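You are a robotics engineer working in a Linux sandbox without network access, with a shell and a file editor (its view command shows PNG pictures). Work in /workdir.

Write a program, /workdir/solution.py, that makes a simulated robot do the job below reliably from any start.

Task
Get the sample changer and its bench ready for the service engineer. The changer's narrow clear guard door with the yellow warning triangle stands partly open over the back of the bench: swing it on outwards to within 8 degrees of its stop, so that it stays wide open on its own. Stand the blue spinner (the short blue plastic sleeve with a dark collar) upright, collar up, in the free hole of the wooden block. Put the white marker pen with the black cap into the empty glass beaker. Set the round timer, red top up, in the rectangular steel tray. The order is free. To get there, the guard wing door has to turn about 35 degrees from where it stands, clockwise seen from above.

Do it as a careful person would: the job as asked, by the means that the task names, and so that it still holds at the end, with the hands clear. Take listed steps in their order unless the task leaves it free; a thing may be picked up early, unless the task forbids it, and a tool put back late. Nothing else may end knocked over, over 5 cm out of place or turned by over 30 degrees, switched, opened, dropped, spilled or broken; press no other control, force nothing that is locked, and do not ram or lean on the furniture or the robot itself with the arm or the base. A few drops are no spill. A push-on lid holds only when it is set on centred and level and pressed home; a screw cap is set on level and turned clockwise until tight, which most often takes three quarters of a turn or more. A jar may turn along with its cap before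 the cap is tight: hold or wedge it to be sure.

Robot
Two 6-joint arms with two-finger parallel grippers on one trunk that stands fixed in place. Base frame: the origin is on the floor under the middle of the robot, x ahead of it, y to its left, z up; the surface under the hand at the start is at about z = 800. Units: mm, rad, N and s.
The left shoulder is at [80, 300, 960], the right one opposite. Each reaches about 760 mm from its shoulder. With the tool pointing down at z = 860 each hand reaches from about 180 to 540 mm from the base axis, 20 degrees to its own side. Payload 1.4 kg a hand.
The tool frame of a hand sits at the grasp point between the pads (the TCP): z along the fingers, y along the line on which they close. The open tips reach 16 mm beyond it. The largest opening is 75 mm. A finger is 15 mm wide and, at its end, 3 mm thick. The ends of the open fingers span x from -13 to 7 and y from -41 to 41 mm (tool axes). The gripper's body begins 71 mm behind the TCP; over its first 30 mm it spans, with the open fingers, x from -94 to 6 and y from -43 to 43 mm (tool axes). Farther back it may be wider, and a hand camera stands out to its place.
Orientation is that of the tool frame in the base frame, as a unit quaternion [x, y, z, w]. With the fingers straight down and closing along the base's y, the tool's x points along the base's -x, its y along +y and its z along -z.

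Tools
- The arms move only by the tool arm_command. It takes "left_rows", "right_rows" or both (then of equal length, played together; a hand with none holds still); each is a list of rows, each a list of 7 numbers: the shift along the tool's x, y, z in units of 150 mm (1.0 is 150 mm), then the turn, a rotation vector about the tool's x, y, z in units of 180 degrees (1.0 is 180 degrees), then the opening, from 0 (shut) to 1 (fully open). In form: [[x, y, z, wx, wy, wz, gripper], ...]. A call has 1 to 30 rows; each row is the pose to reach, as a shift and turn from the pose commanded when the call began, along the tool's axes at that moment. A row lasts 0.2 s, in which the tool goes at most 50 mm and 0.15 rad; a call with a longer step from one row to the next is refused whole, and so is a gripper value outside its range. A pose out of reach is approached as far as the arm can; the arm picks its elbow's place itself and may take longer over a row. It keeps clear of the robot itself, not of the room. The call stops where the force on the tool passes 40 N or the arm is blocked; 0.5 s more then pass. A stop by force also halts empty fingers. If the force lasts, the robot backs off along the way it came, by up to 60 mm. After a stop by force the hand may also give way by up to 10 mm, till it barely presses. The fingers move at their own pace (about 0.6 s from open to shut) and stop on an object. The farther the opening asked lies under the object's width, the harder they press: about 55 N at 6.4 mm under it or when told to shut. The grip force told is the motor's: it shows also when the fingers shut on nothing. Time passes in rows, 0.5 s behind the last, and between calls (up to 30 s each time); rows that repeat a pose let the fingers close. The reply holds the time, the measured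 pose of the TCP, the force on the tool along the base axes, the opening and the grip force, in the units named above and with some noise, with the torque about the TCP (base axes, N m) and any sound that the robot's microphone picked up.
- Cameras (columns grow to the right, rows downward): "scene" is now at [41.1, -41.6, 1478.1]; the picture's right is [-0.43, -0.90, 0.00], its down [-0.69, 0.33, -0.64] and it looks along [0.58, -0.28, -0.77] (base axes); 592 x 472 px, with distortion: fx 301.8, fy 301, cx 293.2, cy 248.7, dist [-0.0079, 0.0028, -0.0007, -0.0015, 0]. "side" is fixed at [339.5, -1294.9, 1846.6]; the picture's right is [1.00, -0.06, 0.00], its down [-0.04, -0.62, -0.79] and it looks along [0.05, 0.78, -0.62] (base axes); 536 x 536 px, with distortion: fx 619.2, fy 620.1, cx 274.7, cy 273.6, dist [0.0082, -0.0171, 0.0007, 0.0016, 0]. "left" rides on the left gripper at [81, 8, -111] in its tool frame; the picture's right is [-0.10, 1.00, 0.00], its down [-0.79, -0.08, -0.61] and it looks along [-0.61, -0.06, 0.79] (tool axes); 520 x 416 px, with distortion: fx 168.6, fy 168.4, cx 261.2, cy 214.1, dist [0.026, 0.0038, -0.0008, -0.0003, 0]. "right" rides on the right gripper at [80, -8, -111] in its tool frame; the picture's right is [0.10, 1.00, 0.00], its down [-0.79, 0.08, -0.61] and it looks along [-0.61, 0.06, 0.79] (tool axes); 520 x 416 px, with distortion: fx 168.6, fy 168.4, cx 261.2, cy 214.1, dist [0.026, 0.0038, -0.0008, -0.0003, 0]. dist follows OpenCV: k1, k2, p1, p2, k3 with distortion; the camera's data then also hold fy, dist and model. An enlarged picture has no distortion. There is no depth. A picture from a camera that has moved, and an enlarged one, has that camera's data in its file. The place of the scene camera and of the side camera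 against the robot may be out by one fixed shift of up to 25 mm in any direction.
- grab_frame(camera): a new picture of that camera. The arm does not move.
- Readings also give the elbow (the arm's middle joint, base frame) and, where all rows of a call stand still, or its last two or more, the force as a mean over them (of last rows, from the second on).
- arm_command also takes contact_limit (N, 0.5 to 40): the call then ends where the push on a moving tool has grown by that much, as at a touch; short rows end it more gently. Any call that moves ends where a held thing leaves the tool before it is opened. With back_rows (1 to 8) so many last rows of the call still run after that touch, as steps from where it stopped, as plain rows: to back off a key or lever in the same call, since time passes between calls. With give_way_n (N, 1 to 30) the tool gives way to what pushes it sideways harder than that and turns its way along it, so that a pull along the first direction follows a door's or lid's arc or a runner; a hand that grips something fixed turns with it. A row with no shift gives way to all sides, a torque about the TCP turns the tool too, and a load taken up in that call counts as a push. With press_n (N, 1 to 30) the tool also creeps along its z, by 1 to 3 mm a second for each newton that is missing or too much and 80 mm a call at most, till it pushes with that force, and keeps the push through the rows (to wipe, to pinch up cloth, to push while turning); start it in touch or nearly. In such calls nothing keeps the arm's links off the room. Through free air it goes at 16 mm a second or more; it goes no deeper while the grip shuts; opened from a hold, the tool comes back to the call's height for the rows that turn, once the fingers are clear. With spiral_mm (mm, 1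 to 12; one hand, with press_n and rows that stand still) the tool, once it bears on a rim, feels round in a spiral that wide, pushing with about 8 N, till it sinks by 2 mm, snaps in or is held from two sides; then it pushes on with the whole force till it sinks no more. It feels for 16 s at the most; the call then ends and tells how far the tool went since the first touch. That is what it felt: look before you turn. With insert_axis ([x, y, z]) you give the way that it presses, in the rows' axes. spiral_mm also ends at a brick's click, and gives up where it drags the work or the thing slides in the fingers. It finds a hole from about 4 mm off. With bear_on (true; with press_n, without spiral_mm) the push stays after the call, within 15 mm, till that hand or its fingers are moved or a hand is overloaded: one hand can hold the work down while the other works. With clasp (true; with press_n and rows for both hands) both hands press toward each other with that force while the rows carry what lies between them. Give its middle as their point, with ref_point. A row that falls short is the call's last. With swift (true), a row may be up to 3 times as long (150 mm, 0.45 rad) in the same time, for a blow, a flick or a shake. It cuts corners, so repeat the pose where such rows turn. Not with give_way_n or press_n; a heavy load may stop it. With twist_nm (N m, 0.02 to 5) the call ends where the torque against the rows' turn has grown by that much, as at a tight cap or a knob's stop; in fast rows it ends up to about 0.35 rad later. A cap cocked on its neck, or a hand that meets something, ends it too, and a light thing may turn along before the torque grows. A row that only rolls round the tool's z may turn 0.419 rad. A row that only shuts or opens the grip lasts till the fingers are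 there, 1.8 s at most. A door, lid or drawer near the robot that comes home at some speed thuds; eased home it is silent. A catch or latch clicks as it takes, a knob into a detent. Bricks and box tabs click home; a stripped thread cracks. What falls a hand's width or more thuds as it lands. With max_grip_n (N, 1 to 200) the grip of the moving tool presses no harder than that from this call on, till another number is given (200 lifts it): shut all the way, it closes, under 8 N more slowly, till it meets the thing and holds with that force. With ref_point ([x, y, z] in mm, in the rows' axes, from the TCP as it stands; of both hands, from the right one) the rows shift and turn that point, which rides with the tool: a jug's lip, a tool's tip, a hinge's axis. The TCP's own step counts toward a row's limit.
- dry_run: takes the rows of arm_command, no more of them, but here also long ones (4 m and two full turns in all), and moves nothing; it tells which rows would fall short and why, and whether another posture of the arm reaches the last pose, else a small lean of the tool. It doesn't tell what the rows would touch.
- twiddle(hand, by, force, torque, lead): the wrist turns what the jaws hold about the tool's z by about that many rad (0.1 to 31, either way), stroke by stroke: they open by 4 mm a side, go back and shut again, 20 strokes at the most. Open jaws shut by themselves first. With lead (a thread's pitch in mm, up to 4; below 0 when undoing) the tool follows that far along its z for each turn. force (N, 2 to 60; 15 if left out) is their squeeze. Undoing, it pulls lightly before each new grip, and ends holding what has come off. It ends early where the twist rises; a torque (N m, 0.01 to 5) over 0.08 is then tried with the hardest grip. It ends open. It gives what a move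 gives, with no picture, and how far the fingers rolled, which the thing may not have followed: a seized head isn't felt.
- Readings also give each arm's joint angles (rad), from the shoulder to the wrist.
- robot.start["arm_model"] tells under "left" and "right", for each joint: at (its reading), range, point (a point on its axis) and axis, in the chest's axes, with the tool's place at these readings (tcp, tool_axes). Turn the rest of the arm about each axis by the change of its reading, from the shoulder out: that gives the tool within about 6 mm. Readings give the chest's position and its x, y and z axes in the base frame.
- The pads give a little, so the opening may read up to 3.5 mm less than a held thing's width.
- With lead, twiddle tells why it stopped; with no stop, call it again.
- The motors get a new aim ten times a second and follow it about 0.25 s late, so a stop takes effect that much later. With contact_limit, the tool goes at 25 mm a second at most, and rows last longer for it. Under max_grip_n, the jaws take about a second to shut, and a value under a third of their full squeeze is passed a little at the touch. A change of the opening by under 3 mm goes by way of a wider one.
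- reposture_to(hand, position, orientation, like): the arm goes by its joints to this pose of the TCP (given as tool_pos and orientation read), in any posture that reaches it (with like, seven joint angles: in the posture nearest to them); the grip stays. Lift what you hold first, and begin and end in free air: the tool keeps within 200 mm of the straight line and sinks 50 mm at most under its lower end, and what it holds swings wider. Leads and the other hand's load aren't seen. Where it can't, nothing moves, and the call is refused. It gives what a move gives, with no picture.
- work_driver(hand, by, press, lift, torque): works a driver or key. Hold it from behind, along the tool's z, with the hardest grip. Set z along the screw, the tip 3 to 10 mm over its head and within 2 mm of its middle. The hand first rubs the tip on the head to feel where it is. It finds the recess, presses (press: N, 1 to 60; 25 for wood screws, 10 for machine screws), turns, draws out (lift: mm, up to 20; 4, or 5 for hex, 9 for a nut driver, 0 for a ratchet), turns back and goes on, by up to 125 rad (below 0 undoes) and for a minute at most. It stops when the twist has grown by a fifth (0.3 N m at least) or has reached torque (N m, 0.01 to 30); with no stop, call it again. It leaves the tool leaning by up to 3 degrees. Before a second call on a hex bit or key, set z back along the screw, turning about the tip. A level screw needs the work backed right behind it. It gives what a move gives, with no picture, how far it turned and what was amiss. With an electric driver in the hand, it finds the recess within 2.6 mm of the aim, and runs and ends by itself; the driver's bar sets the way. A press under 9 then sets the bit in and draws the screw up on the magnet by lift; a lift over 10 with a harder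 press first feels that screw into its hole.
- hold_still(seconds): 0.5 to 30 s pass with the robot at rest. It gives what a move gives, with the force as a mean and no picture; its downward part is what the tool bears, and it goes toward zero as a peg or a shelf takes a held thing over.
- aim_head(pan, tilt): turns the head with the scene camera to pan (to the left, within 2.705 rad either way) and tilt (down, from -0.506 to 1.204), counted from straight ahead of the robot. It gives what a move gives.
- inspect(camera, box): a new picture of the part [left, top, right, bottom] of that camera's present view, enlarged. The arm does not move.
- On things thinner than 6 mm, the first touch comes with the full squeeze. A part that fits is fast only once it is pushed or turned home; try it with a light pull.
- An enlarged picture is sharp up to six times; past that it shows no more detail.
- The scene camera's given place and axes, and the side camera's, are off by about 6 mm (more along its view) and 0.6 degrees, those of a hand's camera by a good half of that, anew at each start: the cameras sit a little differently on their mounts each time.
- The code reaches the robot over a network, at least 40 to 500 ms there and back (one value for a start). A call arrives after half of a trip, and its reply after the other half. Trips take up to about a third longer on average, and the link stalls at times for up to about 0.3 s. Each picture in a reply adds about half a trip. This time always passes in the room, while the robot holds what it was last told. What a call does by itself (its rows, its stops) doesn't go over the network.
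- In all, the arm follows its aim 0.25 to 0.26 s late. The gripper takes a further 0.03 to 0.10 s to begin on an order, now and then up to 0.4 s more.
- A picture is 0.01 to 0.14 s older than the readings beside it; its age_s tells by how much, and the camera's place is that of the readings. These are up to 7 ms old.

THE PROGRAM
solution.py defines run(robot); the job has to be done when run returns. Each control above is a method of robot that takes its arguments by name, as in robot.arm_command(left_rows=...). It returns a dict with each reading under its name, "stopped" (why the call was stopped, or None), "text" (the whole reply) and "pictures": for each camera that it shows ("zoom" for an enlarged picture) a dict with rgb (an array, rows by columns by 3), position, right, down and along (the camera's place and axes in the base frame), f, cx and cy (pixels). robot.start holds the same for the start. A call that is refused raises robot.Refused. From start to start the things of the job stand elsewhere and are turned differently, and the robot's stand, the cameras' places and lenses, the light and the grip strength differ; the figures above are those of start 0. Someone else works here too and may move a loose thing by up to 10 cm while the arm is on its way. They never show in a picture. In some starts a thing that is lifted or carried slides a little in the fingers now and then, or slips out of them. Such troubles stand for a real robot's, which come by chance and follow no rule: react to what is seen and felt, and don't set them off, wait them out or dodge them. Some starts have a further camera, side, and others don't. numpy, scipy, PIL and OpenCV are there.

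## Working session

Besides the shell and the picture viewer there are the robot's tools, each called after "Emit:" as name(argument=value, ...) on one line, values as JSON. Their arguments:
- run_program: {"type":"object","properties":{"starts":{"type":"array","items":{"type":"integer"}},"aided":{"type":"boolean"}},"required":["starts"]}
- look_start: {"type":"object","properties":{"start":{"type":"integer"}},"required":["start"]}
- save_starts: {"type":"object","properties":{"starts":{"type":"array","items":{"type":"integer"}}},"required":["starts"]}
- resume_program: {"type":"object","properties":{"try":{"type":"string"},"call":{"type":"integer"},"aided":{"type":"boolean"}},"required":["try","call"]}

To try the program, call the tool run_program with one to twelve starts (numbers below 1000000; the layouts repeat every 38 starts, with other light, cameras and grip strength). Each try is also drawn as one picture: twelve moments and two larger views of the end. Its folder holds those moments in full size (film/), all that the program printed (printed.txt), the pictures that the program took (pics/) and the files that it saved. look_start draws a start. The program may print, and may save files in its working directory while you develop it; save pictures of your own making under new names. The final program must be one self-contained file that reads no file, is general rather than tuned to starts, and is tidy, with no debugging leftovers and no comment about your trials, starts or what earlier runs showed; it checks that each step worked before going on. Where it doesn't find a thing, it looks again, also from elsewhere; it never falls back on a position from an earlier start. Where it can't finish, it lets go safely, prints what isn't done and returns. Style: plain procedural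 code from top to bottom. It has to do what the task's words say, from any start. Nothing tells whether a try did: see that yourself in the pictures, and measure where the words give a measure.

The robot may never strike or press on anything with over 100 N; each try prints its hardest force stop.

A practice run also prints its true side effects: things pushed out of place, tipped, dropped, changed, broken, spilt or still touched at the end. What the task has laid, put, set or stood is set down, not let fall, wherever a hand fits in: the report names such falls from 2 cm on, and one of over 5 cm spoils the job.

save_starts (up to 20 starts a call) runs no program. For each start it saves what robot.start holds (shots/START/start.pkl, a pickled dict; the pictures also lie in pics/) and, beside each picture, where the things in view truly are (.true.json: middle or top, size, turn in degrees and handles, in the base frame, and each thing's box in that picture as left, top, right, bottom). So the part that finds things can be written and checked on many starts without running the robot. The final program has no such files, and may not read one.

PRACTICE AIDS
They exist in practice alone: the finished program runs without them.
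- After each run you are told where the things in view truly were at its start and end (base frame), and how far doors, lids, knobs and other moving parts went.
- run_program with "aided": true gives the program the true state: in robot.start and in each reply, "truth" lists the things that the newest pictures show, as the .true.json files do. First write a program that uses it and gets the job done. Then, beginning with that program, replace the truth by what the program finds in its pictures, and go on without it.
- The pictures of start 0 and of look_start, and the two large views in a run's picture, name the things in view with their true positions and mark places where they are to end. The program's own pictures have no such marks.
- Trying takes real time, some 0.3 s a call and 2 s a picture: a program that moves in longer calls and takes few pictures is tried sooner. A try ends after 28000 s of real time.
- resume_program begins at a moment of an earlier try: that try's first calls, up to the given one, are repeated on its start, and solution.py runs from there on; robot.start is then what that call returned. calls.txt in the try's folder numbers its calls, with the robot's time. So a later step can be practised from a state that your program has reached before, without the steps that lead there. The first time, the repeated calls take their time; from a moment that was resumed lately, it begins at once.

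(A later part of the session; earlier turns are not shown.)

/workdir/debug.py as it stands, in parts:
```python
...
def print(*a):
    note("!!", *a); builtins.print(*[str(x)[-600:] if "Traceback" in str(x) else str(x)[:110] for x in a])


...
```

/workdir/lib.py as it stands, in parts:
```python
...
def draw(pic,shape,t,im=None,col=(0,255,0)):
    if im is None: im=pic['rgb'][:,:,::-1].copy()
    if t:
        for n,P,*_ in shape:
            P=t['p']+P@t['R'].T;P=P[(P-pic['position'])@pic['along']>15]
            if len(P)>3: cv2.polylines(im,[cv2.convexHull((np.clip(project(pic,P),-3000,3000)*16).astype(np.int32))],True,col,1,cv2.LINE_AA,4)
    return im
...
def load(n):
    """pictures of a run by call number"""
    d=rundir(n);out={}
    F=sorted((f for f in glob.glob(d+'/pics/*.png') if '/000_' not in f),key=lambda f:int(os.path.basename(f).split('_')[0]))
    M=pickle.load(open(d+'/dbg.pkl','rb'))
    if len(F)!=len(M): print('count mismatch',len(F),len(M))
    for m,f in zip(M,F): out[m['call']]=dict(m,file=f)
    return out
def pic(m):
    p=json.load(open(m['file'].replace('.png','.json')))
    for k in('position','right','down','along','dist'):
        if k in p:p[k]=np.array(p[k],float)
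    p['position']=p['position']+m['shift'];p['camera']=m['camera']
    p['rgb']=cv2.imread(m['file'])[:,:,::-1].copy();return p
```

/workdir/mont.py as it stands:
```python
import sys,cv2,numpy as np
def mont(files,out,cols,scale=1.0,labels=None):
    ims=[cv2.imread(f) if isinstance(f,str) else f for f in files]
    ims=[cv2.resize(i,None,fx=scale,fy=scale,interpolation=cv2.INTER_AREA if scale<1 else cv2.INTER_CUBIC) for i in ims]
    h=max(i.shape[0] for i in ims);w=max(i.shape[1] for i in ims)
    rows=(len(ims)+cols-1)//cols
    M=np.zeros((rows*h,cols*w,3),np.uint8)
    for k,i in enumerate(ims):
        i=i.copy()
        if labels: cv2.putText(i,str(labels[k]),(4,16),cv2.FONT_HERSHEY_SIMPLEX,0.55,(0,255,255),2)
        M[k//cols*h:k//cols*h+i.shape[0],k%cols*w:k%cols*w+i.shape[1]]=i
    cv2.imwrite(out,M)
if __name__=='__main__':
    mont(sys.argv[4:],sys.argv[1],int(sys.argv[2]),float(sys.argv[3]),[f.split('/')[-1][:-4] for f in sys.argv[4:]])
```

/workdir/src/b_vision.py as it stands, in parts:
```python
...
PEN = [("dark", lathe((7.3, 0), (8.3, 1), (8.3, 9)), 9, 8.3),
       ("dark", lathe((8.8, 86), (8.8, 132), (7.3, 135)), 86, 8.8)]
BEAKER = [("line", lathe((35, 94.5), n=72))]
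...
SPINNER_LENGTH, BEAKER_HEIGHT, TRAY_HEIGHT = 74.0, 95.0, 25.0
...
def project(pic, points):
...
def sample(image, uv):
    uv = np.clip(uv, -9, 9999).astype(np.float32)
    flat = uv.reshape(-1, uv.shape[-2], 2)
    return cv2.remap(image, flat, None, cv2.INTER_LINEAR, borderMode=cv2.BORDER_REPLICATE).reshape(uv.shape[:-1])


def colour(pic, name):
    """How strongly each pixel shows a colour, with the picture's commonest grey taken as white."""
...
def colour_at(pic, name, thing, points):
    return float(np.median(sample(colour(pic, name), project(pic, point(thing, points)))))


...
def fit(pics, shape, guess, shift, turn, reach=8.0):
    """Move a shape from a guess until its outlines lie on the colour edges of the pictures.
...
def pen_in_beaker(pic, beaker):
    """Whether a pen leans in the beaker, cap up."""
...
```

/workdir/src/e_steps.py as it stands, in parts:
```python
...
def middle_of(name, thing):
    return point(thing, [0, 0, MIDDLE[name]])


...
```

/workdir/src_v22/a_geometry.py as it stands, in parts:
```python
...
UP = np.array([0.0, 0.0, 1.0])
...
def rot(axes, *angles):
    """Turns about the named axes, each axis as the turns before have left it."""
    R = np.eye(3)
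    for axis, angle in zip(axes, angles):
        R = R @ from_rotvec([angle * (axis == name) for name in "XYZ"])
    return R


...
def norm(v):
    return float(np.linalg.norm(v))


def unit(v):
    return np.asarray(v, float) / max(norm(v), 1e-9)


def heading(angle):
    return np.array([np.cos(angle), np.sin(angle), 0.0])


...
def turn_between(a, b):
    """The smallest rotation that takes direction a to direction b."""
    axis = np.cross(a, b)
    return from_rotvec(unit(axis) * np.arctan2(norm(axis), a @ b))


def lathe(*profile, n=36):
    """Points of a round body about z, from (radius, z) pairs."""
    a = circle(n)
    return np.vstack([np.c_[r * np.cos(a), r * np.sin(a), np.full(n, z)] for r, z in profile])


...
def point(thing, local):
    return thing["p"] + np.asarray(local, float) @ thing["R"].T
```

Emit:
run_program(starts=[12,14,17,21,24,26,30,33,35], aided=true)

```text
start 12: the program ran to its end; ended at 376 s after 237 calls; force stops 0; side effects: none; picture: runs/023_start12/film.png
truly, at the start (base frame, mm): guard wing door middle [761.0, -108.0, 1194.0], turned to 65.0 degrees (shut 0.0, open 100.0); spare spinner middle [313.0, -49.0, 811.0], turned -90.0 degrees; free spinner block hole top [520.0, -140.0, 806.0], turned -90.0 degrees; marker pen middle [270.0, 70.0, 809.0], turned -90.0 degrees; lab beaker middle [408.0, 65.0, 847.0], turned 64.0 degrees; kitchen timer middle [256.0, -134.0, 817.0], turned 133.0 degrees; parts tray middle [333.0, -510.0, 812.0], turned -11.0 degrees; filled blue-capped tube middle [505.0, 294.0, 895.0], turned -90.0 degrees; filled red-capped tube middle [505.0, 326.0, 895.0], turned -90.0 degrees; filled green-capped tube middle [505.0, 262.0, 895.0], turned -90.0 degrees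; filled yellow-capped tube middle [505.0, 230.0, 895.0], turned -90.0 degrees; tube rack middle [505.0, 230.0, 835.0], turned -90.0 degrees; depth gauge middle [530.0, -260.0, 865.0], turned -90.0 degrees; tube cap middle [505.0, 294.0, 982.0], turned -90.0 degrees; empty white-capped tube middle [505.0, 198.0, 895.0], turned -90.0 degrees; tube cap middle [505.0, 262.0, 982.0], turned -90.0 degrees
truly, at the end (base frame, mm): guard wing door middle [709.0, -57.0, 1194.0], turned to 100.0 degrees (shut 0.0, open 100.0); spare spinner middle [528.0, -138.0, 843.0], turned 141.0 degrees; free spinner block hole top [527.0, -139.0, 806.0], turned -88.0 degrees; marker pen middle [414.0, 79.0, 869.0], turned 53.0 degrees; lab beaker middle [409.0, 66.0, 847.0], turned 64.0 degrees; kitchen timer middle [335.0, -512.0, 821.0], turned -48.0 degrees; parts tray middle [333.0, -510.0, 812.0], turned -11.0 degrees; dial middle [335.0, -512.0, 852.0], turned to 0.2 degrees (shut 0.0, open 355.0)
truly, parts that move: guard wing door turns from 0 (shut) to 100 (open) degrees: 65 at the start, 65 to 100 on the way, 100 at the end; dial turns from 0 (shut) to 355 (open) degrees: 0 at the start, 0 to 0.2 on the way, 0.2 at the end; top bench drawer slides from 0 (shut) to 380 (open) mm: 0 at the start, 0 to 0 on the way, 0 at the end; mixer switch turns from -12 (shut) to 12 (open) degrees: -12 at the start, -12 to -12 on the way, -12 at the end; rubber mixer cup slides from 0 (shut) to 4 (open) mm: -0 at the start, -0 to -0 on the way, -0 at the end
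All done.

start 14: the program ran to its end; ended at 328 s after 231 calls; force stops 0; side effects: none; picture: runs/023_start14/film.png
truly, at the start (base frame, mm): guard wing door middle [761.0, -108.0, 1194.0], turned to 65.0 degrees (shut 0.0, open 100.0); spare spinner middle [313.0, -49.0, 811.0], turned -90.0 degrees; free spinner block hole top [520.0, -140.0, 806.0], turned -90.0 degrees; marker pen middle [270.0, 70.0, 809.0], turned -90.0 degrees; lab beaker middle [354.0, 191.0, 847.0], turned -135.0 degrees; kitchen timer middle [332.0, -189.0, 817.0], turned 50.0 degrees; parts tray middle [267.0, -404.0, 812.0], turned 66.0 degrees; filled blue-capped tube middle [505.0, 294.0, 895.0], turned -90.0 degrees; filled red-capped tube middle [505.0, 326.0, 895.0], turned -90.0 degrees; filled green-capped tube middle [505.0, 262.0, 895.0], turned -90.0 degrees; filled yellow-capped tube middle [505.0, 230.0, 895.0], turned -90.0 degrees; dial middle [332.0, -189.0, 848.0], turned to 0.0 degrees (shut 0.0, open 355.0); tube rack middle [505.0, 230.0, 835.0], turned -90.0 degrees; depth gauge middle [530.0, -260.0, 865.0], turned -90.0 degrees; tube cap middle [505.0, 294.0, 982.0], turned -90.0 degrees; empty white-capped tube middle [505.0, 198.0, 895.0], turned -90.0 degrees
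truly, at the end (base frame, mm): guard wing door middle [709.0, -57.0, 1194.0], turned to 100.0 degrees (shut 0.0, open 100.0); spare spinner middle [522.0, -139.0, 843.0], turned 153.0 degrees; free spinner block hole top [522.0, -139.0, 806.0], turned -89.0 degrees; marker pen middle [369.0, 205.0, 869.0], turned 49.0 degrees; lab beaker middle [358.0, 197.0, 847.0], turned -135.0 degrees; kitchen timer middle [263.0, -407.0, 821.0], turned 118.0 degrees; parts tray middle [267.0, -404.0, 812.0], turned 66.0 degrees; dial middle [263.0, -407.0, 852.0], turned to 0.0 degrees (shut 0.0, open 355.0)
truly, parts that move: guard wing door turns from 0 (shut) to 100 (open) degrees: 65 at the start, 65 to 100 on the way, 100 at the end; dial turns from 0 (shut) to 355 (open) degrees: 0 at the start, 0 to 0.1 on the way, 0 at the end; top bench drawer slides from 0 (shut) to 380 (open) mm: 0 at the start, 0 to 0 on the way, 0 at the end; mixer switch turns from -12 (shut) to 12 (open) degrees: -12 at the start, -12 to -12 on the way, -12 at the end; rubber mixer cup slides from 0 (shut) to 4 (open) mm: -0 at the start, -0 to -0 on the way, -0 at the end
All done.

start 17: the program ran to its end; ended at 432 s after 356 calls; force stops 0; side effects: none; picture: runs/023_start17/film.png
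truly, at the start (base frame, mm): guard wing door middle [761.0, -108.0, 1194.0], turned to 65.0 degrees (shut 0.0, open 100.0); spare spinner middle [313.0, -49.0, 811.0], turned -90.0 degrees; free spinner block hole top [520.0, -140.0, 806.0], turned -90.0 degrees; marker pen middle [270.0, 70.0, 809.0], turned -90.0 degrees; lab beaker middle [351.0, 220.0, 847.0], turned -161.0 degrees; kitchen timer middle [238.0, -116.0, 817.0], turned -81.0 degrees; parts tray middle [314.0, -457.0, 812.0], turned 119.0 degrees; filled green-capped tube middle [505.0, 262.0, 895.0], turned -90.0 degrees; filled yellow-capped tube middle [505.0, 230.0, 895.0], turned -90.0 degrees; tube rack middle [505.0, 230.0, 835.0], turned -90.0 degrees; depth gauge middle [530.0, -260.0, 865.0], turned -90.0 degrees; tube cap middle [505.0, 294.0, 982.0], turned -90.0 degrees; empty white-capped tube middle [505.0, 198.0, 895.0], turned -90.0 degrees; tube cap middle [505.0, 262.0, 982.0], turned -90.0 degrees; tube cap middle [505.0, 230.0, 982.0], turned -90.0 degrees; vial cap middle [535.0, -386.0, 861.0], turned -90.0 degrees
truly, at the end (base frame, mm): guard wing door middle [709.0, -57.0, 1194.0], turned to 100.0 degrees (shut 0.0, open 100.0); spare spinner middle [526.0, -138.0, 843.0], turned 144.0 degrees; free spinner block hole top [526.0, -138.0, 806.0], turned -88.0 degrees; marker pen middle [344.0, 136.0, 869.0], turned -116.0 degrees; lab beaker middle [355.0, 147.0, 847.0], turned -162.0 degrees; kitchen timer middle [316.0, -458.0, 821.0], turned -21.0 degrees; parts tray middle [314.0, -457.0, 812.0], turned 119.0 degrees; dial middle [316.0, -458.0, 852.0], turned to 0.1 degrees (shut 0.0, open 355.0)
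truly, parts that move: guard wing door turns from 0 (shut) to 100 (open) degrees: 65 at the start, 65 to 100 on the way, 100 at the end; dial turns from 0 (shut) to 355 (open) degrees: 0 at the start, 0 to 0.1 on the way, 0.1 at the end; top bench drawer slides from 0 (shut) to 380 (open) mm: 0 at the start, 0 to 0 on the way, 0 at the end; mixer switch turns from -12 (shut) to 12 (open) degrees: -12 at the start, -12 to -12 on the way, -12 at the end; rubber mixer cup slides from 0 (shut) to 4 (open) mm: -0 at the start, -0 to -0 on the way, -0 at the end
pen: it slipped from the fingers
pen: it slipped from the fingers
All done.

start 21: the program ran to its end; ended at 299 s after 236 calls; force stops 0; side effects: none; picture: runs/023_start21/film.png
truly, at the start (base frame, mm): guard wing door middle [761.0, -108.0, 1194.0], turned to 65.0 degrees (shut 0.0, open 100.0); spare spinner middle [313.0, -49.0, 811.0], turned -90.0 degrees; free spinner block hole top [520.0, -140.0, 806.0], turned -90.0 degrees; marker pen middle [270.0, 70.0, 809.0], turned -90.0 degrees; lab beaker middle [385.0, 107.0, 847.0], turned -15.0 degrees; kitchen timer middle [210.0, -140.0, 817.0], turned 82.0 degrees; parts tray middle [361.0, -363.0, 812.0], turned 26.0 degrees; filled blue-capped tube middle [505.0, 294.0, 895.0], turned -90.0 degrees; filled red-capped tube middle [505.0, 326.0, 895.0], turned -90.0 degrees; filled green-capped tube middle [505.0, 262.0, 895.0], turned -90.0 degrees; filled yellow-capped tube middle [505.0, 230.0, 895.0], turned -90.0 degrees; tube rack middle [505.0, 230.0, 835.0], turned -90.0 degrees; depth gauge middle [530.0, -260.0, 865.0], turned -90.0 degrees; tube cap middle [505.0, 294.0, 982.0], turned -90.0 degrees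; empty white-capped tube middle [505.0, 198.0, 895.0], turned -90.0 degrees; tube cap middle [505.0, 262.0, 982.0], turned -90.0 degrees
truly, at the end (base frame, mm): guard wing door middle [709.0, -57.0, 1194.0], turned to 100.0 degrees (shut 0.0, open 100.0); spare spinner middle [528.0, -137.0, 843.0], turned 135.0 degrees; free spinner block hole top [528.0, -139.0, 806.0], turned -88.0 degrees; marker pen middle [398.0, 117.0, 869.0], turned 43.0 degrees; lab beaker middle [387.0, 110.0, 847.0], turned -15.0 degrees; kitchen timer middle [369.0, -363.0, 821.0], turned 38.0 degrees; parts tray middle [361.0, -363.0, 812.0], turned 26.0 degrees; dial middle [369.0, -363.0, 852.0], turned to 0.0 degrees (shut 0.0, open 355.0)
truly, parts that move: guard wing door turns from 0 (shut) to 100 (open) degrees: 65 at the start, 65 to 100 on the way, 100 at the end; dial turns from 0 (shut) to 355 (open) degrees: 0 at the start, 0 to 0 on the way, 0 at the end; top bench drawer slides from 0 (shut) to 380 (open) mm: 0 at the start, 0 to 0 on the way, 0 at the end; mixer switch turns from -12 (shut) to 12 (open) degrees: -12 at the start, -12 to -12 on the way, -12 at the end; rubber mixer cup slides from 0 (shut) to 4 (open) mm: -0 at the start, -0 to -0 on the way, -0 at the end
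All done.

start 24: the program ran to its end; ended at 341 s after 257 calls; force stops 0; side effects: none; picture: runs/023_start24/film.png
truly, at the start (base frame, mm): guard wing door middle [811.0, -108.0, 1194.0], turned to 65.0 degrees (shut 0.0, open 100.0); spare spinner middle [363.0, -49.0, 811.0], turned -90.0 degrees; free spinner block hole top [570.0, -140.0, 806.0], turned -90.0 degrees; marker pen middle [320.0, 70.0, 809.0], turned -90.0 degrees; lab beaker middle [470.0, -14.0, 847.0], turned 67.0 degrees; kitchen timer middle [370.0, -203.0, 817.0], turned -23.0 degrees; parts tray middle [347.0, -473.0, 812.0], turned 46.0 degrees; dial middle [370.0, -203.0, 848.0], turned to 0.0 degrees (shut 0.0, open 355.0); filled blue-capped tube middle [555.0, 294.0, 895.0], turned -90.0 degrees; filled red-capped tube middle [555.0, 326.0, 895.0], turned -90.0 degrees; filled green-capped tube middle [555.0, 262.0, 895.0], turned -90.0 degrees; filled yellow-capped tube middle [555.0, 230.0, 895.0], turned -90.0 degrees; tube rack middle [555.0, 230.0, 835.0], turned -90.0 degrees; tube cap middle [555.0, 294.0, 982.0], turned -90.0 degrees; empty white-capped tube middle [555.0, 198.0, 895.0], turned -90.0 degrees; depth gauge middle [580.0, -260.0, 865.0], turned -90.0 degrees
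truly, at the end (base frame, mm): guard wing door middle [759.0, -57.0, 1194.0], turned to 100.0 degrees (shut 0.0, open 100.0); spare spinner middle [575.0, -138.0, 843.0], turned 151.0 degrees; free spinner block hole top [575.0, -139.0, 806.0], turned -89.0 degrees; marker pen middle [489.0, -23.0, 869.0], turned -29.0 degrees; lab beaker middle [477.0, -19.0, 847.0], turned 66.0 degrees; kitchen timer middle [347.0, -477.0, 821.0], turned -8.0 degrees; parts tray middle [347.0, -473.0, 812.0], turned 46.0 degrees; dial middle [347.0, -477.0, 852.0], turned to 0.0 degrees (shut 0.0, open 355.0)
truly, parts that move: guard wing door turns from 0 (shut) to 100 (open) degrees: 65 at the start, 65 to 100 on the way, 100 at the end; dial turns from 0 (shut) to 355 (open) degrees: 0 at the start, 0 to 0 on the way, 0 at the end; top bench drawer slides from 0 (shut) to 380 (open) mm: 0 at the start, 0 to 0 on the way, 0 at the end; mixer switch turns from -12 (shut) to 12 (open) degrees: -12 at the start, -12 to -12 on the way, -12 at the end; rubber mixer cup slides from 0 (shut) to 4 (open) mm: -0 at the start, -0 to -0 on the way, -0 at the end
pen: it is not where it was seen
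All done.

start 26: the program ran to its end; ended at 335 s after 212 calls; force stops 0; side effects: none; picture: runs/023_start26/film.png
truly, at the start (base frame, mm): guard wing door middle [761.0, 92.0, 1194.0], turned to 65.0 degrees (shut 0.0, open 100.0); spare spinner middle [313.0, 151.0, 811.0], turned -90.0 degrees; free spinner block hole top [520.0, 60.0, 806.0], turned -90.0 degrees; marker pen middle [270.0, 270.0, 809.0], turned -90.0 degrees; lab beaker middle [412.0, 276.0, 847.0], turned 19.0 degrees; kitchen timer middle [350.0, 55.0, 817.0], turned 102.0 degrees; parts tray middle [322.0, -223.0, 812.0], turned -110.0 degrees; empty blue-capped tube middle [505.0, 366.0, 895.0], turned -90.0 degrees; vial cap middle [535.0, -278.0, 861.0], turned -90.0 degrees; bare spinner middle [520.0, 240.0, 843.0], turned -90.0 degrees; empty white-capped tube middle [505.0, 398.0, 895.0], turned -90.0 degrees; sample vial middle [535.0, -278.0, 834.0], turned -90.0 degrees; vial cap middle [535.0, -232.0, 861.0], turned -90.0 degrees; tube cap middle [505.0, 366.0, 982.0], turned -90.0 degrees; sample vial middle [535.0, -232.0, 834.0], turned -90.0 degrees; bare spinner middle [520.0, 195.0, 843.0], turned -71.0 degrees
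truly, at the end (base frame, mm): guard wing door middle [709.0, 143.0, 1194.0], turned to 100.0 degrees (shut 0.0, open 100.0); spare spinner middle [519.0, 59.0, 843.0], turned -164.0 degrees; free spinner block hole top [520.0, 60.0, 806.0], turned -90.0 degrees; marker pen middle [425.0, 287.0, 870.0], turned 51.0 degrees; lab beaker middle [414.0, 277.0, 847.0], turned 19.0 degrees; kitchen timer middle [327.0, -221.0, 821.0], turned -9.0 degrees; parts tray middle [322.0, -223.0, 812.0], turned -110.0 degrees
truly, parts that move: guard wing door turns from 0 (shut) to 100 (open) degrees: 65 at the start, 65 to 100 on the way, 100 at the end; dial turns from 0 (shut) to 355 (open) degrees: 0 at the start, 0 to 0 on the way, 0 at the end; mixer switch turns from -12 (shut) to 12 (open) degrees: -12 at the start, -12 to -12 on the way, -12 at the end; rubber mixer cup slides from 0 (shut) to 4 (open) mm: -0 at the start, -0 to -0 on the way, -0 at the end; top bench drawer slides from 0 (shut) to 380 (open) mm: 0 at the start, 0 to 0 on the way, 0 at the end; lock key slides from 0 (shut) to 3 (open) mm: -0 at the start, -0 to -0 on the way, -0 at the end; console power switch turns from -12 (shut) to 12 (open) degrees: 12 at the start, 12 to 12 on the way, 12 at the end
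All done.

start 30: the program ran to its end; ended at 392 s after 302 calls; force stops 0; side effects: none; picture: runs/023_start30/film.png
truly, at the start (base frame, mm): guard wing door middle [761.0, -108.0, 1194.0], turned to 65.0 degrees (shut 0.0, open 100.0); spare spinner middle [313.0, -49.0, 811.0], turned -90.0 degrees; free spinner block hole top [520.0, -140.0, 806.0], turned -90.0 degrees; marker pen middle [270.0, 70.0, 809.0], turned -90.0 degrees; lab beaker middle [399.0, 68.0, 847.0], turned -152.0 degrees; kitchen timer middle [391.0, -132.0, 817.0], turned 53.0 degrees; parts tray middle [332.0, -386.0, 812.0], turned 58.0 degrees; filled blue-capped tube middle [505.0, 294.0, 895.0], turned -90.0 degrees; filled red-capped tube middle [505.0, 326.0, 895.0], turned -90.0 degrees; filled green-capped tube middle [505.0, 262.0, 895.0], turned -90.0 degrees; filled yellow-capped tube middle [505.0, 230.0, 895.0], turned -90.0 degrees; tube rack middle [505.0, 230.0, 835.0], turned -90.0 degrees; depth gauge middle [530.0, -260.0, 865.0], turned -90.0 degrees; tube cap middle [505.0, 294.0, 982.0], turned -90.0 degrees; tube cap middle [505.0, 326.0, 982.0], turned -90.0 degrees; empty white-capped tube middle [505.0, 198.0, 895.0], turned -90.0 degrees
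truly, at the end (base frame, mm): guard wing door middle [709.0, -57.0, 1194.0], turned to 100.0 degrees (shut 0.0, open 100.0); spare spinner middle [523.0, -139.0, 843.0], turned 143.0 degrees; free spinner block hole top [524.0, -139.0, 806.0], turned -89.0 degrees; marker pen middle [395.0, 81.0, 870.0], turned 105.0 degrees; lab beaker middle [400.0, 70.0, 847.0], turned -152.0 degrees; kitchen timer middle [333.0, -379.0, 821.0], turned 38.0 degrees; parts tray middle [332.0, -386.0, 812.0], turned 58.0 degrees; dial middle [333.0, -379.0, 852.0], turned to 0.0 degrees (shut 0.0, open 355.0)
truly, parts that move: guard wing door turns from 0 (shut) to 100 (open) degrees: 65 at the start, 65 to 100 on the way, 100 at the end; dial turns from 0 (shut) to 355 (open) degrees: 0 at the start, 0 to 0 on the way, 0 at the end; top bench drawer slides from 0 (shut) to 380 (open) mm: 0 at the start, 0 to 0 on the way, 0 at the end; mixer switch turns from -12 (shut) to 12 (open) degrees: -12 at the start, -12 to -12 on the way, -12 at the end; rubber mixer cup slides from 0 (shut) to 4 (open) mm: -0 at the start, -0 to -0 on the way, -0 at the end
Not done: pen

start 33: the program ran to its end; ended at 386 s after 253 calls; force stops 0; side effects: none; picture: runs/023_start33/film.png
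truly, at the start (base frame, mm): guard wing door middle [811.0, -108.0, 1194.0], turned to 65.0 degrees (shut 0.0, open 100.0); spare spinner middle [363.0, -49.0, 811.0], turned -90.0 degrees; free spinner block hole top [570.0, -140.0, 806.0], turned -90.0 degrees; marker pen middle [320.0, 70.0, 809.0], turned -90.0 degrees; lab beaker middle [466.0, 220.0, 847.0], turned -10.0 degrees; kitchen timer middle [325.0, -119.0, 817.0], turned 113.0 degrees; parts tray middle [320.0, -419.0, 812.0], turned 157.0 degrees; filled blue-capped tube middle [555.0, 294.0, 895.0], turned -90.0 degrees; filled red-capped tube middle [555.0, 326.0, 895.0], turned -90.0 degrees; filled green-capped tube middle [555.0, 262.0, 895.0], turned -90.0 degrees; filled yellow-capped tube middle [555.0, 230.0, 895.0], turned -90.0 degrees; tube rack middle [555.0, 230.0, 835.0], turned -90.0 degrees; tube cap middle [555.0, 294.0, 982.0], turned -90.0 degrees; empty white-capped tube middle [555.0, 198.0, 895.0], turned -90.0 degrees; tube cap middle [555.0, 326.0, 982.0], turned -90.0 degrees; tube cap middle [555.0, 262.0, 982.0], turned -90.0 degrees
truly, at the end (base frame, mm): guard wing door middle [759.0, -57.0, 1194.0], turned to 100.0 degrees (shut 0.0, open 100.0); spare spinner middle [576.0, -140.0, 843.0], turned 141.0 degrees; free spinner block hole top [578.0, -139.0, 806.0], turned -88.0 degrees; marker pen middle [484.0, 223.0, 870.0], turned 26.0 degrees; lab beaker middle [468.0, 220.0, 847.0], turned -10.0 degrees; kitchen timer middle [332.0, -425.0, 821.0], turned -62.0 degrees; parts tray middle [320.0, -419.0, 812.0], turned 157.0 degrees; dial middle [332.0, -425.0, 852.0], turned to 0.0 degrees (shut 0.0, open 355.0)
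truly, parts that move: guard wing door turns from 0 (shut) to 100 (open) degrees: 65 at the start, 65 to 100 on the way, 100 at the end; dial turns from 0 (shut) to 355 (open) degrees: 0 at the start, 0 to 0 on the way, 0 at the end; top bench drawer slides from 0 (shut) to 380 (open) mm: 0 at the start, 0 to 0 on the way, 0 at the end; mixer switch turns from -12 (shut) to 12 (open) degrees: -12 at the start, -12 to -12 on the way, -12 at the end; rubber mixer cup slides from 0 (shut) to 4 (open) mm: -0 at the start, -0 to -0 on the way, -0 at the end
All done.

start 35: the program ran to its end; ended at 348 s after 241 calls; force stops 0; side effects: none; picture: runs/023_start35/film.png
truly, at the start (base frame, mm): guard wing door middle [761.0, -108.0, 1194.0], turned to 65.0 degrees (shut 0.0, open 100.0); spare spinner middle [313.0, -49.0, 811.0], turned -90.0 degrees; free spinner block hole top [520.0, -140.0, 806.0], turned -90.0 degrees; marker pen middle [270.0, 70.0, 809.0], turned -90.0 degrees; lab beaker middle [388.0, 222.0, 847.0], turned -51.0 degrees; kitchen timer middle [319.0, -142.0, 817.0], turned -156.0 degrees; parts tray middle [295.0, -424.0, 812.0], turned 107.0 degrees; depth gauge middle [530.0, -260.0, 865.0], turned -90.0 degrees; vial cap middle [535.0, -386.0, 861.0], turned -90.0 degrees; sample vial middle [535.0, -386.0, 834.0], turned -90.0 degrees; dial middle [319.0, -142.0, 848.0], turned to 0.0 degrees (shut 0.0, open 355.0); vial cap middle [535.0, -432.0, 861.0], turned -90.0 degrees; sample vial middle [535.0, -432.0, 834.0], turned -90.0 degrees; filled blue-capped tube middle [505.0, 294.0, 895.0], turned -90.0 degrees; filled red-capped tube middle [505.0, 326.0, 895.0], turned -90.0 degrees; filled green-capped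 tube middle [505.0, 262.0, 895.0], turned -90.0 degrees
truly, at the end (base frame, mm): guard wing door middle [709.0, -57.0, 1194.0], turned to 100.0 degrees (shut 0.0, open 100.0); spare spinner middle [521.0, -139.0, 843.0], turned 134.0 degrees; free spinner block hole top [521.0, -139.0, 806.0], turned -90.0 degrees; marker pen middle [403.0, 220.0, 869.0], turned 20.0 degrees; lab beaker middle [390.0, 222.0, 847.0], turned -51.0 degrees; kitchen timer middle [309.0, -412.0, 821.0], turned 122.0 degrees; parts tray middle [295.0, -424.0, 812.0], turned 107.0 degrees; dial middle [309.0, -412.0, 852.0], turned to 1.0 degrees (shut 0.0, open 355.0)
truly, parts that move: guard wing door turns from 0 (shut) to 100 (open) degrees: 65 at the start, 65 to 100 on the way, 100 at the end; dial turns from 0 (shut) to 355 (open) degrees: 0 at the start, 0 to 1.4 on the way, 1 at the end; top bench drawer slides from 0 (shut) to 380 (open) mm: 0 at the start, 0 to 0 on the way, 0 at the end; mixer switch turns from -12 (shut) to 12 (open) degrees: -12 at the start, -12 to -12 on the way, -12 at the end; rubber mixer cup slides from 0 (shut) to 4 (open) mm: -0 at the start, -0 to -0 on the way, -0 at the end
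All done.
```

```bash
cd /workdir && ./L 23 30 | tail -40; cat t31.py; cat lib.py
```

```text
[151 193] plan (-0.82 pen left (0.00 0.00 0.00 0) {p [270.1  78.  809. ] x [  0.    0.  -57.3] z [ 19.2 -54.   -0. ] s 0.72})
[157 209] far pen {p [287.1 126.5 811.8] x [ -0.4  -0.6 -57.3] z [ -4.3 -57.1   0.6] s 0.72} shift [ 8.7 -6.7  0. ]
[159 211] near pen {p [284.8 126.6 809. ] x [ -0.5  -1.2 -57.3] z [ -4.2 -57.1   1.2] s 0.58} [-2.1  0.1 -1.5]
[161 213] near pen {p [283.9 125.5 806.3] x [ -0.7  -1.9 -57.3] z [ -4.4 -57.1   2. ] s 0.67} [-1.3 -1.1 -1.2]
[163 216] grasp pen [275.2   9.1 818.9] truth (270.00 70.00 809.00)
[167 220] in hand pen [-1.3  0.   8.5] -87.87 -> [-1.   1.4  8.2] [-87.6   0.7] (0.62 0.62)
[180 247] seen tray {p [ 335.4 -397.2  800. ] x [31.1 48.1  0. ] z [ 0.   0.  57.3] s 0.74} err [  3.4 -11.2]
[181 247] seen timer {p [ 338.7 -394.7  800. ] x [57.2  3.6  0. ] z [-0.   0.  57.3] s 1.00} err [  5.7 -15.7]
[182 247] seen block {p [527.4 -62.5 800. ] x [  0.5 -57.3   0. ] z [ 0.   0.  57.3] s 0.82} err None
[184 247] seen beaker {p [403.8  55.  800. ] x [57.3 -1.5  0. ] z [-0.  -0.  57.3] s 0.86} err [  4.8 -13. ]
[186 247] seen pen {p [267.7  62.5 809. ] x [  0.   -0.  -57.3] z [ 26.3 -50.9   0. ] s 0.50} err [  5.5 -11. ]
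[186 247] plan (-0.33 pen right (0.00 0.52 0.00 0) None)
[191 260] far pen {p [274.4  80.  817. ] x [ -0.3   1.5 -57.3] z [ 18.9 -54.1  -1.5] s 0.93} shift [-2.9  3.   0. ]
[193 263] near pen {p [276.6  79.5 816.9] x [ -0.6   2.  -57.3] z [ 19.1 -54.   -2.1] s 0.96} [ 2.5 -0.4 -1.3]
[195 264] near pen {p [278.3  78.8 816.9] x [ -0.7   1.9 -57.3] z [ 18.9 -54.1  -2. ] s 0.99} [ 1.4 -0.8  0. ]
[196 266] grasp pen [318.2 -31.2 822.2] truth (293.00 14.00 809.00)
[200 270] in hand pen [-5.5 -0.   7.8] -62.34 -> [-6.2  1.3  7.6] [-62.7   0.4] (0.93 0.93)
[200 270] placing 1.17 82.50 70 49.32
[205 279] in hand pen [-6.2  1.3  7.6] -62.72 -> [-5.8  1.2  6.9] [-62.4   0.4] (0.89 0.89)
[205 279] confirm beaker ([-16.4   1.4   6.1] [ 2.7 -2.7 57.2] 0.62)
[209 291] depth 95.04
[216 305] seen tray {p [ 326.8 -386.3  800. ] x [31.1 48.1  0. ] z [ 0.   0.  57.3] s 0.74} err [-5.2 -0.3]
[217 305] seen timer {p [ 330.1 -383.8  800. ] x [57.2  2.8  0. ] z [-0.   0.  57.3] s 1.00} err [-2.9 -4.8]
[218 305] seen block {p [518.7 -51.5 800. ] x [  0.6 -57.3   0. ] z [ 0.   0.  57.3] s 0.82} err None
[220 305] seen beaker {p [396.5  67.7 800. ] x [57.2 -2.7  0. ] z [-0.   0.  57.3] s 0.75} err [-3.5 -2.3]
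[239 321] seen pen None err None
[240 321] seen tray {p [ 326.8 -386.3  800. ] x [31.1 48.1  0. ] z [ 0.   0.  57.3] s 0.74} err [-5.2 -0.3]
[241 321] seen timer {p [ 330.  -383.8  800. ] x [57.   5.9  0. ] z [-0.   0.  57.3] s 1.00} err [-3.  -4.8]
[242 321] seen block {p [518.7 -51.5 800. ] x [  0.6 -57.3   0. ] z [ 0.   0.  57.3] s 0.81} err None
[244 321] seen beaker {p [396.5  67.6 800. ] x [57.3 -1.9  0. ] z [-0.   0.  57.3] s 0.74} err [-3.5 -2.4]
[262 336] seen pen None err None
[263 336] seen tray {p [ 326.8 -386.3  800. ] x [31.1 48.1  0. ] z [ 0.   0.  57.3] s 0.74} err [-5.2 -0.3]
[264 336] seen timer {p [ 330.2 -383.8  800. ] x [57.1  4.7  0. ] z [-0.   0.  57.3] s 1.00} err [-2.8 -4.8]
[265 336] seen block {p [518.6 -51.6 800. ] x [  0.6 -57.3   0. ] z [ 0.   0.  57.3] s 0.83} err None
[267 336] seen beaker {p [396.5  67.6 800. ] x [57.3 -1.4  0. ] z [-0.   0.  57.3] s 0.74} err [-3.5 -2.4]
[285 351] seen pen None err None
[286 351] door {p [812.4  -1.9   0. ] x [-30.4 -48.6   0. ] z [ 0.   0.  57.3] s 0.90}
[286 351] door 24.00 0.48
[302 391] door {p [813.9  -0.4   0. ] x [-52.7 -22.4   0. ] z [ 0.   0.  57.3] s 0.84} 35.00
!! Not done: pen
from lib import *
n=(int(sys.argv[1]),int(sys.argv[2]));M=load(n);ims=[]
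for k in map(int,sys.argv[3:]):
    m=M[k];P=pic(m);im=P['rgb'][:,:,::-1].copy()
    if m['held'][1]: draw(P,ALL[m['held'][0]],absolute(m['held'][1],*m['pose']),im)
    for nm,t in m['things'].items():
        if nm in ALL: draw(P,ALL[nm],t,im,(0,0,255))
    im=cv2.resize(im,(520,416));cv2.putText(im,str(k),(5,20),0,.7,(255,0,255),2);ims.append(im)
while len(ims)%3 and len(ims)>3: ims.append(np.zeros_like(ims[0]))
cv2.imwrite('v/a.png',np.vstack([np.hstack(ims[i:i+3]) for i in range(0,len(ims),3)]))
import glob,pickle,time,json,sys,os
log=lambda *a:(print('   ',*[round(x,2) if isinstance(x,float) else x for x in a]) if os.environ.get('V') else None)
for f in sorted(glob.glob('/workdir/src/[a-e]_*.py')): exec(''.join(l for l in open(f) if not l.strip().startswith('log_')))
np.set_printoptions(precision=1,suppress=True,linewidth=200)
from mont import mont
def draw(pic,shape,t,im=None,col=(0,255,0)):
    if im is None: im=pic['rgb'][:,:,::-1].copy()
    if t:
        for n,P,*_ in shape:
            P=t['p']+P@t['R'].T;P=P[(P-pic['position'])@pic['along']>15]
            if len(P)>3: cv2.polylines(im,[cv2.convexHull((np.clip(project(pic,P),-3000,3000)*16).astype(np.int32))],True,col,1,cv2.LINE_AA,4)
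    return im
TRAY=[('x',np.array([[a*100,b*65,25.] for a in(-1,1) for b in(-1,1)]))]
ALL=dict({'tipped timer':TIMER},timer=TIMER,spinner=SPINNER,pen=PEN,beaker=BEAKER,tray=TRAY,block=BLOCK+HOLE)
def rundir(n): return glob.glob('/workdir/runs/%03d_*'%n)[0] if isinstance(n,int) else '/workdir/runs/%03d_start%d'%n
def load(n):
    """pictures of a run by call number"""
    d=rundir(n);out={}
    F=sorted((f for f in glob.glob(d+'/pics/*.png') if '/000_' not in f),key=lambda f:int(os.path.basename(f).split('_')[0]))
    M=pickle.load(open(d+'/dbg.pkl','rb'))
    if len(F)!=len(M): print('count mismatch',len(F),len(M))
    for m,f in zip(M,F): out[m['call']]=dict(m,file=f)
    return out
def pic(m):
    p=json.load(open(m['file'].replace('.png','.json')))
    for k in('position','right','down','along','dist'):
        if k in p:p[k]=np.array(p[k],float)
    p['position']=p['position']+m['shift'];p['camera']=m['camera']
    p['rgb']=cv2.imread(m['file'])[:,:,::-1].copy();return p
```

```bash
cd /workdir && ./S 23 17; ./S 23 24; ./S 23 12
```

```text
== /workdir/runs/023_start17
[27 17] plan (0.99 timer right (2.62 0.00 0.00 0) None)
[42 35] plan (0.99 timer right (2.62 0.00 0.00 0) None)
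[60 56] confirm tray ([  0. -20.   0.] 0.82)
[63 64] foot [ 312.  -466.3  807.2]
[77 75] plan (0.55 spinner right (3.14 0.00 0.00 0) {p [ 397.9 -190.1  808. ]})
[110 114] plan (1.15 spinner right (0.00 0.52 0.00 0) None)
[130 144] confirm block ([ 7.6  2.6 18.8] 0.93)
[144 158] depth 51.67
[159 171] plan (-0.83 pen left (0.00 0.00 0.00 0) {p [420.3 169.1 809. ]})
!! pen: it slipped from the fingers
[196 210] plan (-0.82 pen right (3.14 0.00 0.00 0) {p [232.4  83.9 809. ]})
[228 255] plan (-0.34 pen right (0.00 0.52 0.00 0) None)
!! pen: it slipped from the fingers
[262 291] plan (-0.81 pen right (0.00 0.00 0.00 0) {p [225. 113. 809.]})
[301 337] plan (-0.55 pen right (0.00 0.52 0.00 0) None)
[321 365] confirm beaker ([-6.1 16.7 16.9] 0.60)
[327 379] depth 84.79
[356 432] door {p [809.2  13.1   0. ]} 35.00
!! All done.
== /workdir/runs/023_start24
[27 18] plan (1.06 timer right (2.09 -0.30 0.00 0) None)
[45 44] confirm tray ([-10.  -2.   0.] 0.81)
[48 52] foot [ 344.5 -476.4  807.9]
[62 62] plan (0.46 spinner right (3.14 -0.30 0.00 0) {p [ 367.8 -143.1  808. ]})
[98 107] plan (1.15 spinner right (0.00 0.52 0.00 0) None)
[119 139] confirm block ([ 2.5 -3.2  1.5] 0.91)
[134 155] depth 50.63
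[149 170] plan (-0.81 pen left (0.00 0.00 0.00 0) {p [393.2 110.3 809. ]})
!! pen: it is not where it was seen
[169 196] plan (-0.84 pen left (0.00 0.30 0.00 0) {p [397.2 151.9 809. ]})
[200 241] plan (-0.35 pen left (0.00 0.52 0.00 0) None)
[222 273] confirm beaker ([ 0.9  6.2 -4.2] 0.64)
[227 285] depth 89.70
[257 340] door {p [866.9  14.8   0. ]} 34.00
!! All done.
== /workdir/runs/023_start12
[27 20] plan (1.03 timer right (4.71 -0.30 0.00 0) None)
[53 67] confirm tray ([ -6. -20.   0.] 0.80)
[56 76] foot [ 329.3 -518.4  807.6]
[70 87] plan (0.54 spinner right (3.14 0.00 0.00 0) {p [ 405.8 -193.2  808. ]})
[103 138] plan (1.16 spinner right (0.00 0.52 0.00 0) None)
[123 176] confirm block ([  9.3 -15.1   6.2] 0.91)
[137 196] depth 52.28
[152 212] plan (-0.82 pen right (3.14 0.00 0.00 0) {p [235.4  71.3 809. ]})
[185 268] plan (-0.32 pen right (0.00 0.52 0.00 0) None)
[205 303] confirm beaker ([16.3  5.2 12.2] 0.59)
[209 316] depth 94.39
[237 376] door {p [815.9   9.4   0. ]} 35.00
!! All done.
```

```bash
cd /workdir && cat > t48.py <<'EOF'
from lib import *
M=load((23,30))
m=M[221];P=pic(m);b=m['things']['beaker']
im=draw(P,BEAKER,b)
cap = lathe((4, 95), (4, 110), (4, 125), n=6)
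guesses = [{"p": b["p"] + 7 * UP - 20 * heading(toward), "R": rot("ZY", toward, lean)}
           for toward in circle(30) for lean in (0.15, 0.3, 0.45)]
guesses.sort(key=lambda g: -sample(colour(P, "dark"), project(P, point(g, cap))).mean())
for g in guesses[:5]:
    pen=fit([P], PEN, g, (8, 8, 2), 0.1)
    print(pen['score'],colour_at(P,'dark',pen,cap),pen['p']-b['p'],pen['R'][:,2]*57.3)
    draw(P,PEN,pen,im,(0,0,255))
cv2.imwrite('v/a.png',np.hstack([P['rgb'][:,:,::-1],im]))
EOF
python3 t48.py
```

```text
0.23333333333333334 0.7348935604095459 [  6.6 -21.8   7. ] [-5.8 24.6 51.4]
0.20833333333333334 0.7324024438858032 [  5.8 -22.    7.1] [-5.4 24.6 51.4]
0.20833333333333334 0.723876416683197 [ -3.1 -23.3   7.1] [ 0.6 27.1 50.5]
0.20833333333333334 0.7382104992866516 [  7.  -21.5   6.9] [-10.9  21.1  52.1]
0.16666666666666666 0.7286726832389832 [ 11.  -17.9   6.8] [-15.   16.8  52.7]
```

View /workdir/v/a.png

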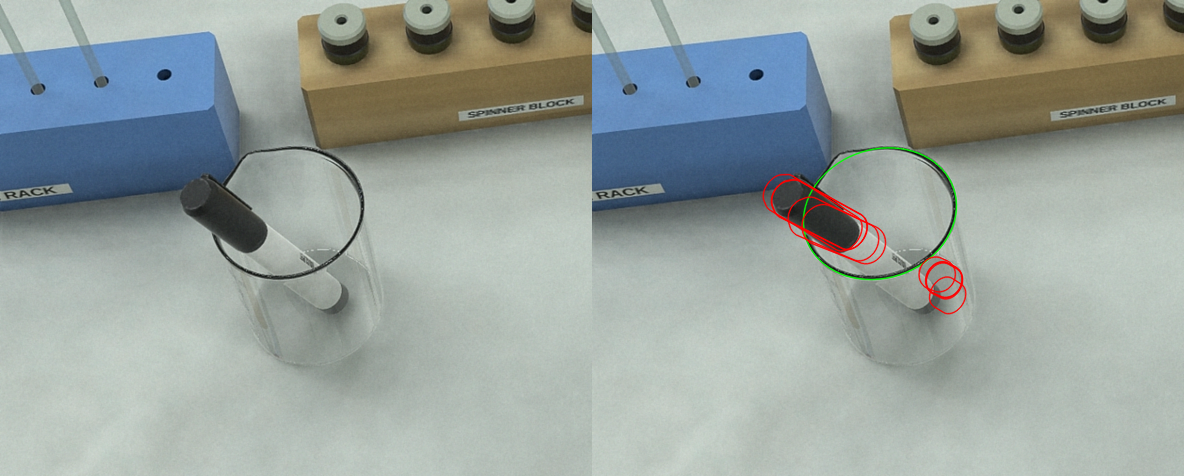

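```bash
cd /workdir && cat > t49.py <<'EOF'
from lib import *
from multiprocessing import Pool
def new(pic, beaker):
    cap, barrel = lathe((4, 92), (4, 110), (4, 128), n=6), lathe((3, 60), (3, 72), n=4)
    guesses = []
    for toward in circle(30):
        for foot in [*lathe((22, 7), n=10), *lathe((10, 7), n=5)]:
            guesses.append({"p": beaker["p"] + foot,
                            "R": turn_between(UP, unit(24 * heading(toward) + BEAKER_HEIGHT * UP - foot))})
    def darkness(pen, points):
        return sample(colour(pic, "dark"), project(pic, point(pen, points))).mean()
    guesses.sort(key=lambda g: darkness(g, barrel) - darkness(g, cap) - 0.5 * darkness(g, PEN[0][1]))
    pens = [fit([pic], PEN, guess, (8, 8, 2), 0.1) for guess in guesses[:6]]
    return max([pen['score'] for pen in pens if colour_at(pic, "dark", pen, cap) > 0.5
                    and norm((pen["p"] - beaker["p"])[:2]) < 33],default=0)
def one(d):
    out=[]
    n=tuple(int(x) for x in os.path.basename(d).split('_start'))
    try: M=load(n)
    except Exception as e: return out
    prev=None;seen=set()
    for k,m in M.items():
        if m['camera']=='scene' and 'beaker' in m['things'] and prev and 'beaker' not in prev['things'] and prev['camera']=='scene' and 'marker pen' in m.get('truth',{}):
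            P=pic(m);b=m['things']['beaker']
            if norm(project(P,middle_of('beaker',b))-[296,236])<30:
                t=np.array(m['truth']['marker pen']['centre']);key=tuple((t/5).round())
                if key not in seen:
                    seen.add(key);t0=time.time()
                    out.append((n,k,t[2]>850,bool(pen_in_beaker(P,b)),round(new(P,b),2),round(time.time()-t0,2)))
        prev=m
    return out
if __name__=='__main__':
    D=[d for d in sorted(glob.glob('runs/0*_start*')) if int(os.path.basename(d)[:3])>=15 and os.path.exists(d+'/dbg.pkl')]
    with Pool(2) as p: R=sum(p.map(one,D),[])
    pos=sorted((r for r in R if r[2]),key=lambda r:r[4]);neg=sorted((r for r in R if not r[2]),key=lambda r:-r[4])
    print(len(pos),len(neg),'old miss',sum(not r[3] for r in pos),'old false',sum(r[3] for r in neg))
    print(pos[:8]);print(neg[:5])
EOF
time python3 t49.py
```

```text
43 107 old miss 1 old false 0
[((23, 30), 221, np.True_, False, np.float64(0.31), 0.19), ((20, 22), 596, np.True_, True, np.float64(0.41), 0.19), ((23, 17), 339, np.True_, True, np.float64(0.42), 0.19), ((18, 0), 263, np.True_, True, np.float64(0.64), 0.2), ((20, 3), 152, np.True_, True, np.float64(0.68), 0.2), ((23, 35), 225, np.True_, True, np.float64(0.7), 0.19), ((20, 11), 146, np.True_, True, np.float64(0.71), 0.2), ((18, 2), 197, np.True_, True, np.float64(0.77), 0.19)]
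[((15, 7), 26, np.False_, False, 0, 0.2), ((15, 7), 95, np.False_, False, 0, 0.2), ((17, 0), 26, np.False_, False, 0, 0.2), ((17, 0), 59, np.False_, False, 0, 0.2), ((17, 0), 89, np.False_, False, 0, 0.2)]
real	0m18.941s
user	0m33.204s
sys	0m0.719s
```

```bash
cd /workdir && sed -i 's/guesses\[:6\]/guesses[:12]/' t49.py && sed -i 's/for guess in guesses\[:12\]\]/for guess in guesses[:36:3]]/' t49.py && python3 t49.py | cut -c1-700; sed -i 's/(8, 8, 2), 0.1)/(8, 8, 4), 0.1)/' t49.py;  python3 t49.py | cut -c1-700
```

```text
43 107 old miss 1 old false 0
[((18, 0), 263, np.True_, True, np.float64(0.42), 0.25), ((20, 3), 152, np.True_, True, np.float64(0.68), 0.25), ((23, 35), 225, np.True_, True, np.float64(0.7), 0.24), ((20, 11), 146, np.True_, True, np.float64(0.71), 0.24), ((23, 17), 339, np.True_, True, np.float64(0.74), 0.23), ((23, 30), 221, np.True_, False, np.float64(0.75), 0.23), ((17, 2), 202, np.True_, True, np.float64(0.77), 0.26), ((18, 2), 197, np.True_, True, np.float64(0.77), 0.27)]
[((15, 7), 26, np.False_, False, 0, 0.27), ((15, 7), 95, np.False_, False, 0, 0.26), ((17, 0), 26, np.False_, False, 0, 0.26), ((17, 0), 59, np.False_, False, 0, 0.26), ((17, 0), 89, np.False_, False, 0, 0.27)]
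43 107 old miss 1 old false 0
[((18, 0), 263, np.True_, True, np.float64(0.67), 0.24), ((20, 3), 152, np.True_, True, np.float64(0.69), 0.23), ((23, 35), 225, np.True_, True, np.float64(0.69), 0.23), ((20, 11), 146, np.True_, True, np.float64(0.72), 0.22), ((23, 17), 339, np.True_, True, np.float64(0.75), 0.23), ((23, 30), 221, np.True_, False, np.float64(0.75), 0.23), ((20, 16), 218, np.True_, True, np.float64(0.77), 0.23), ((22, 23), 303, np.True_, True, np.float64(0.77), 0.23)]
[((15, 7), 26, np.False_, False, 0, 0.24), ((15, 7), 95, np.False_, False, 0, 0.24), ((17, 0), 26, np.False_, False, 0, 0.23), ((17, 0), 59, np.False_, False, 0, 0.23), ((17, 0), 89, np.False_, False, 0, 0.24)]
```

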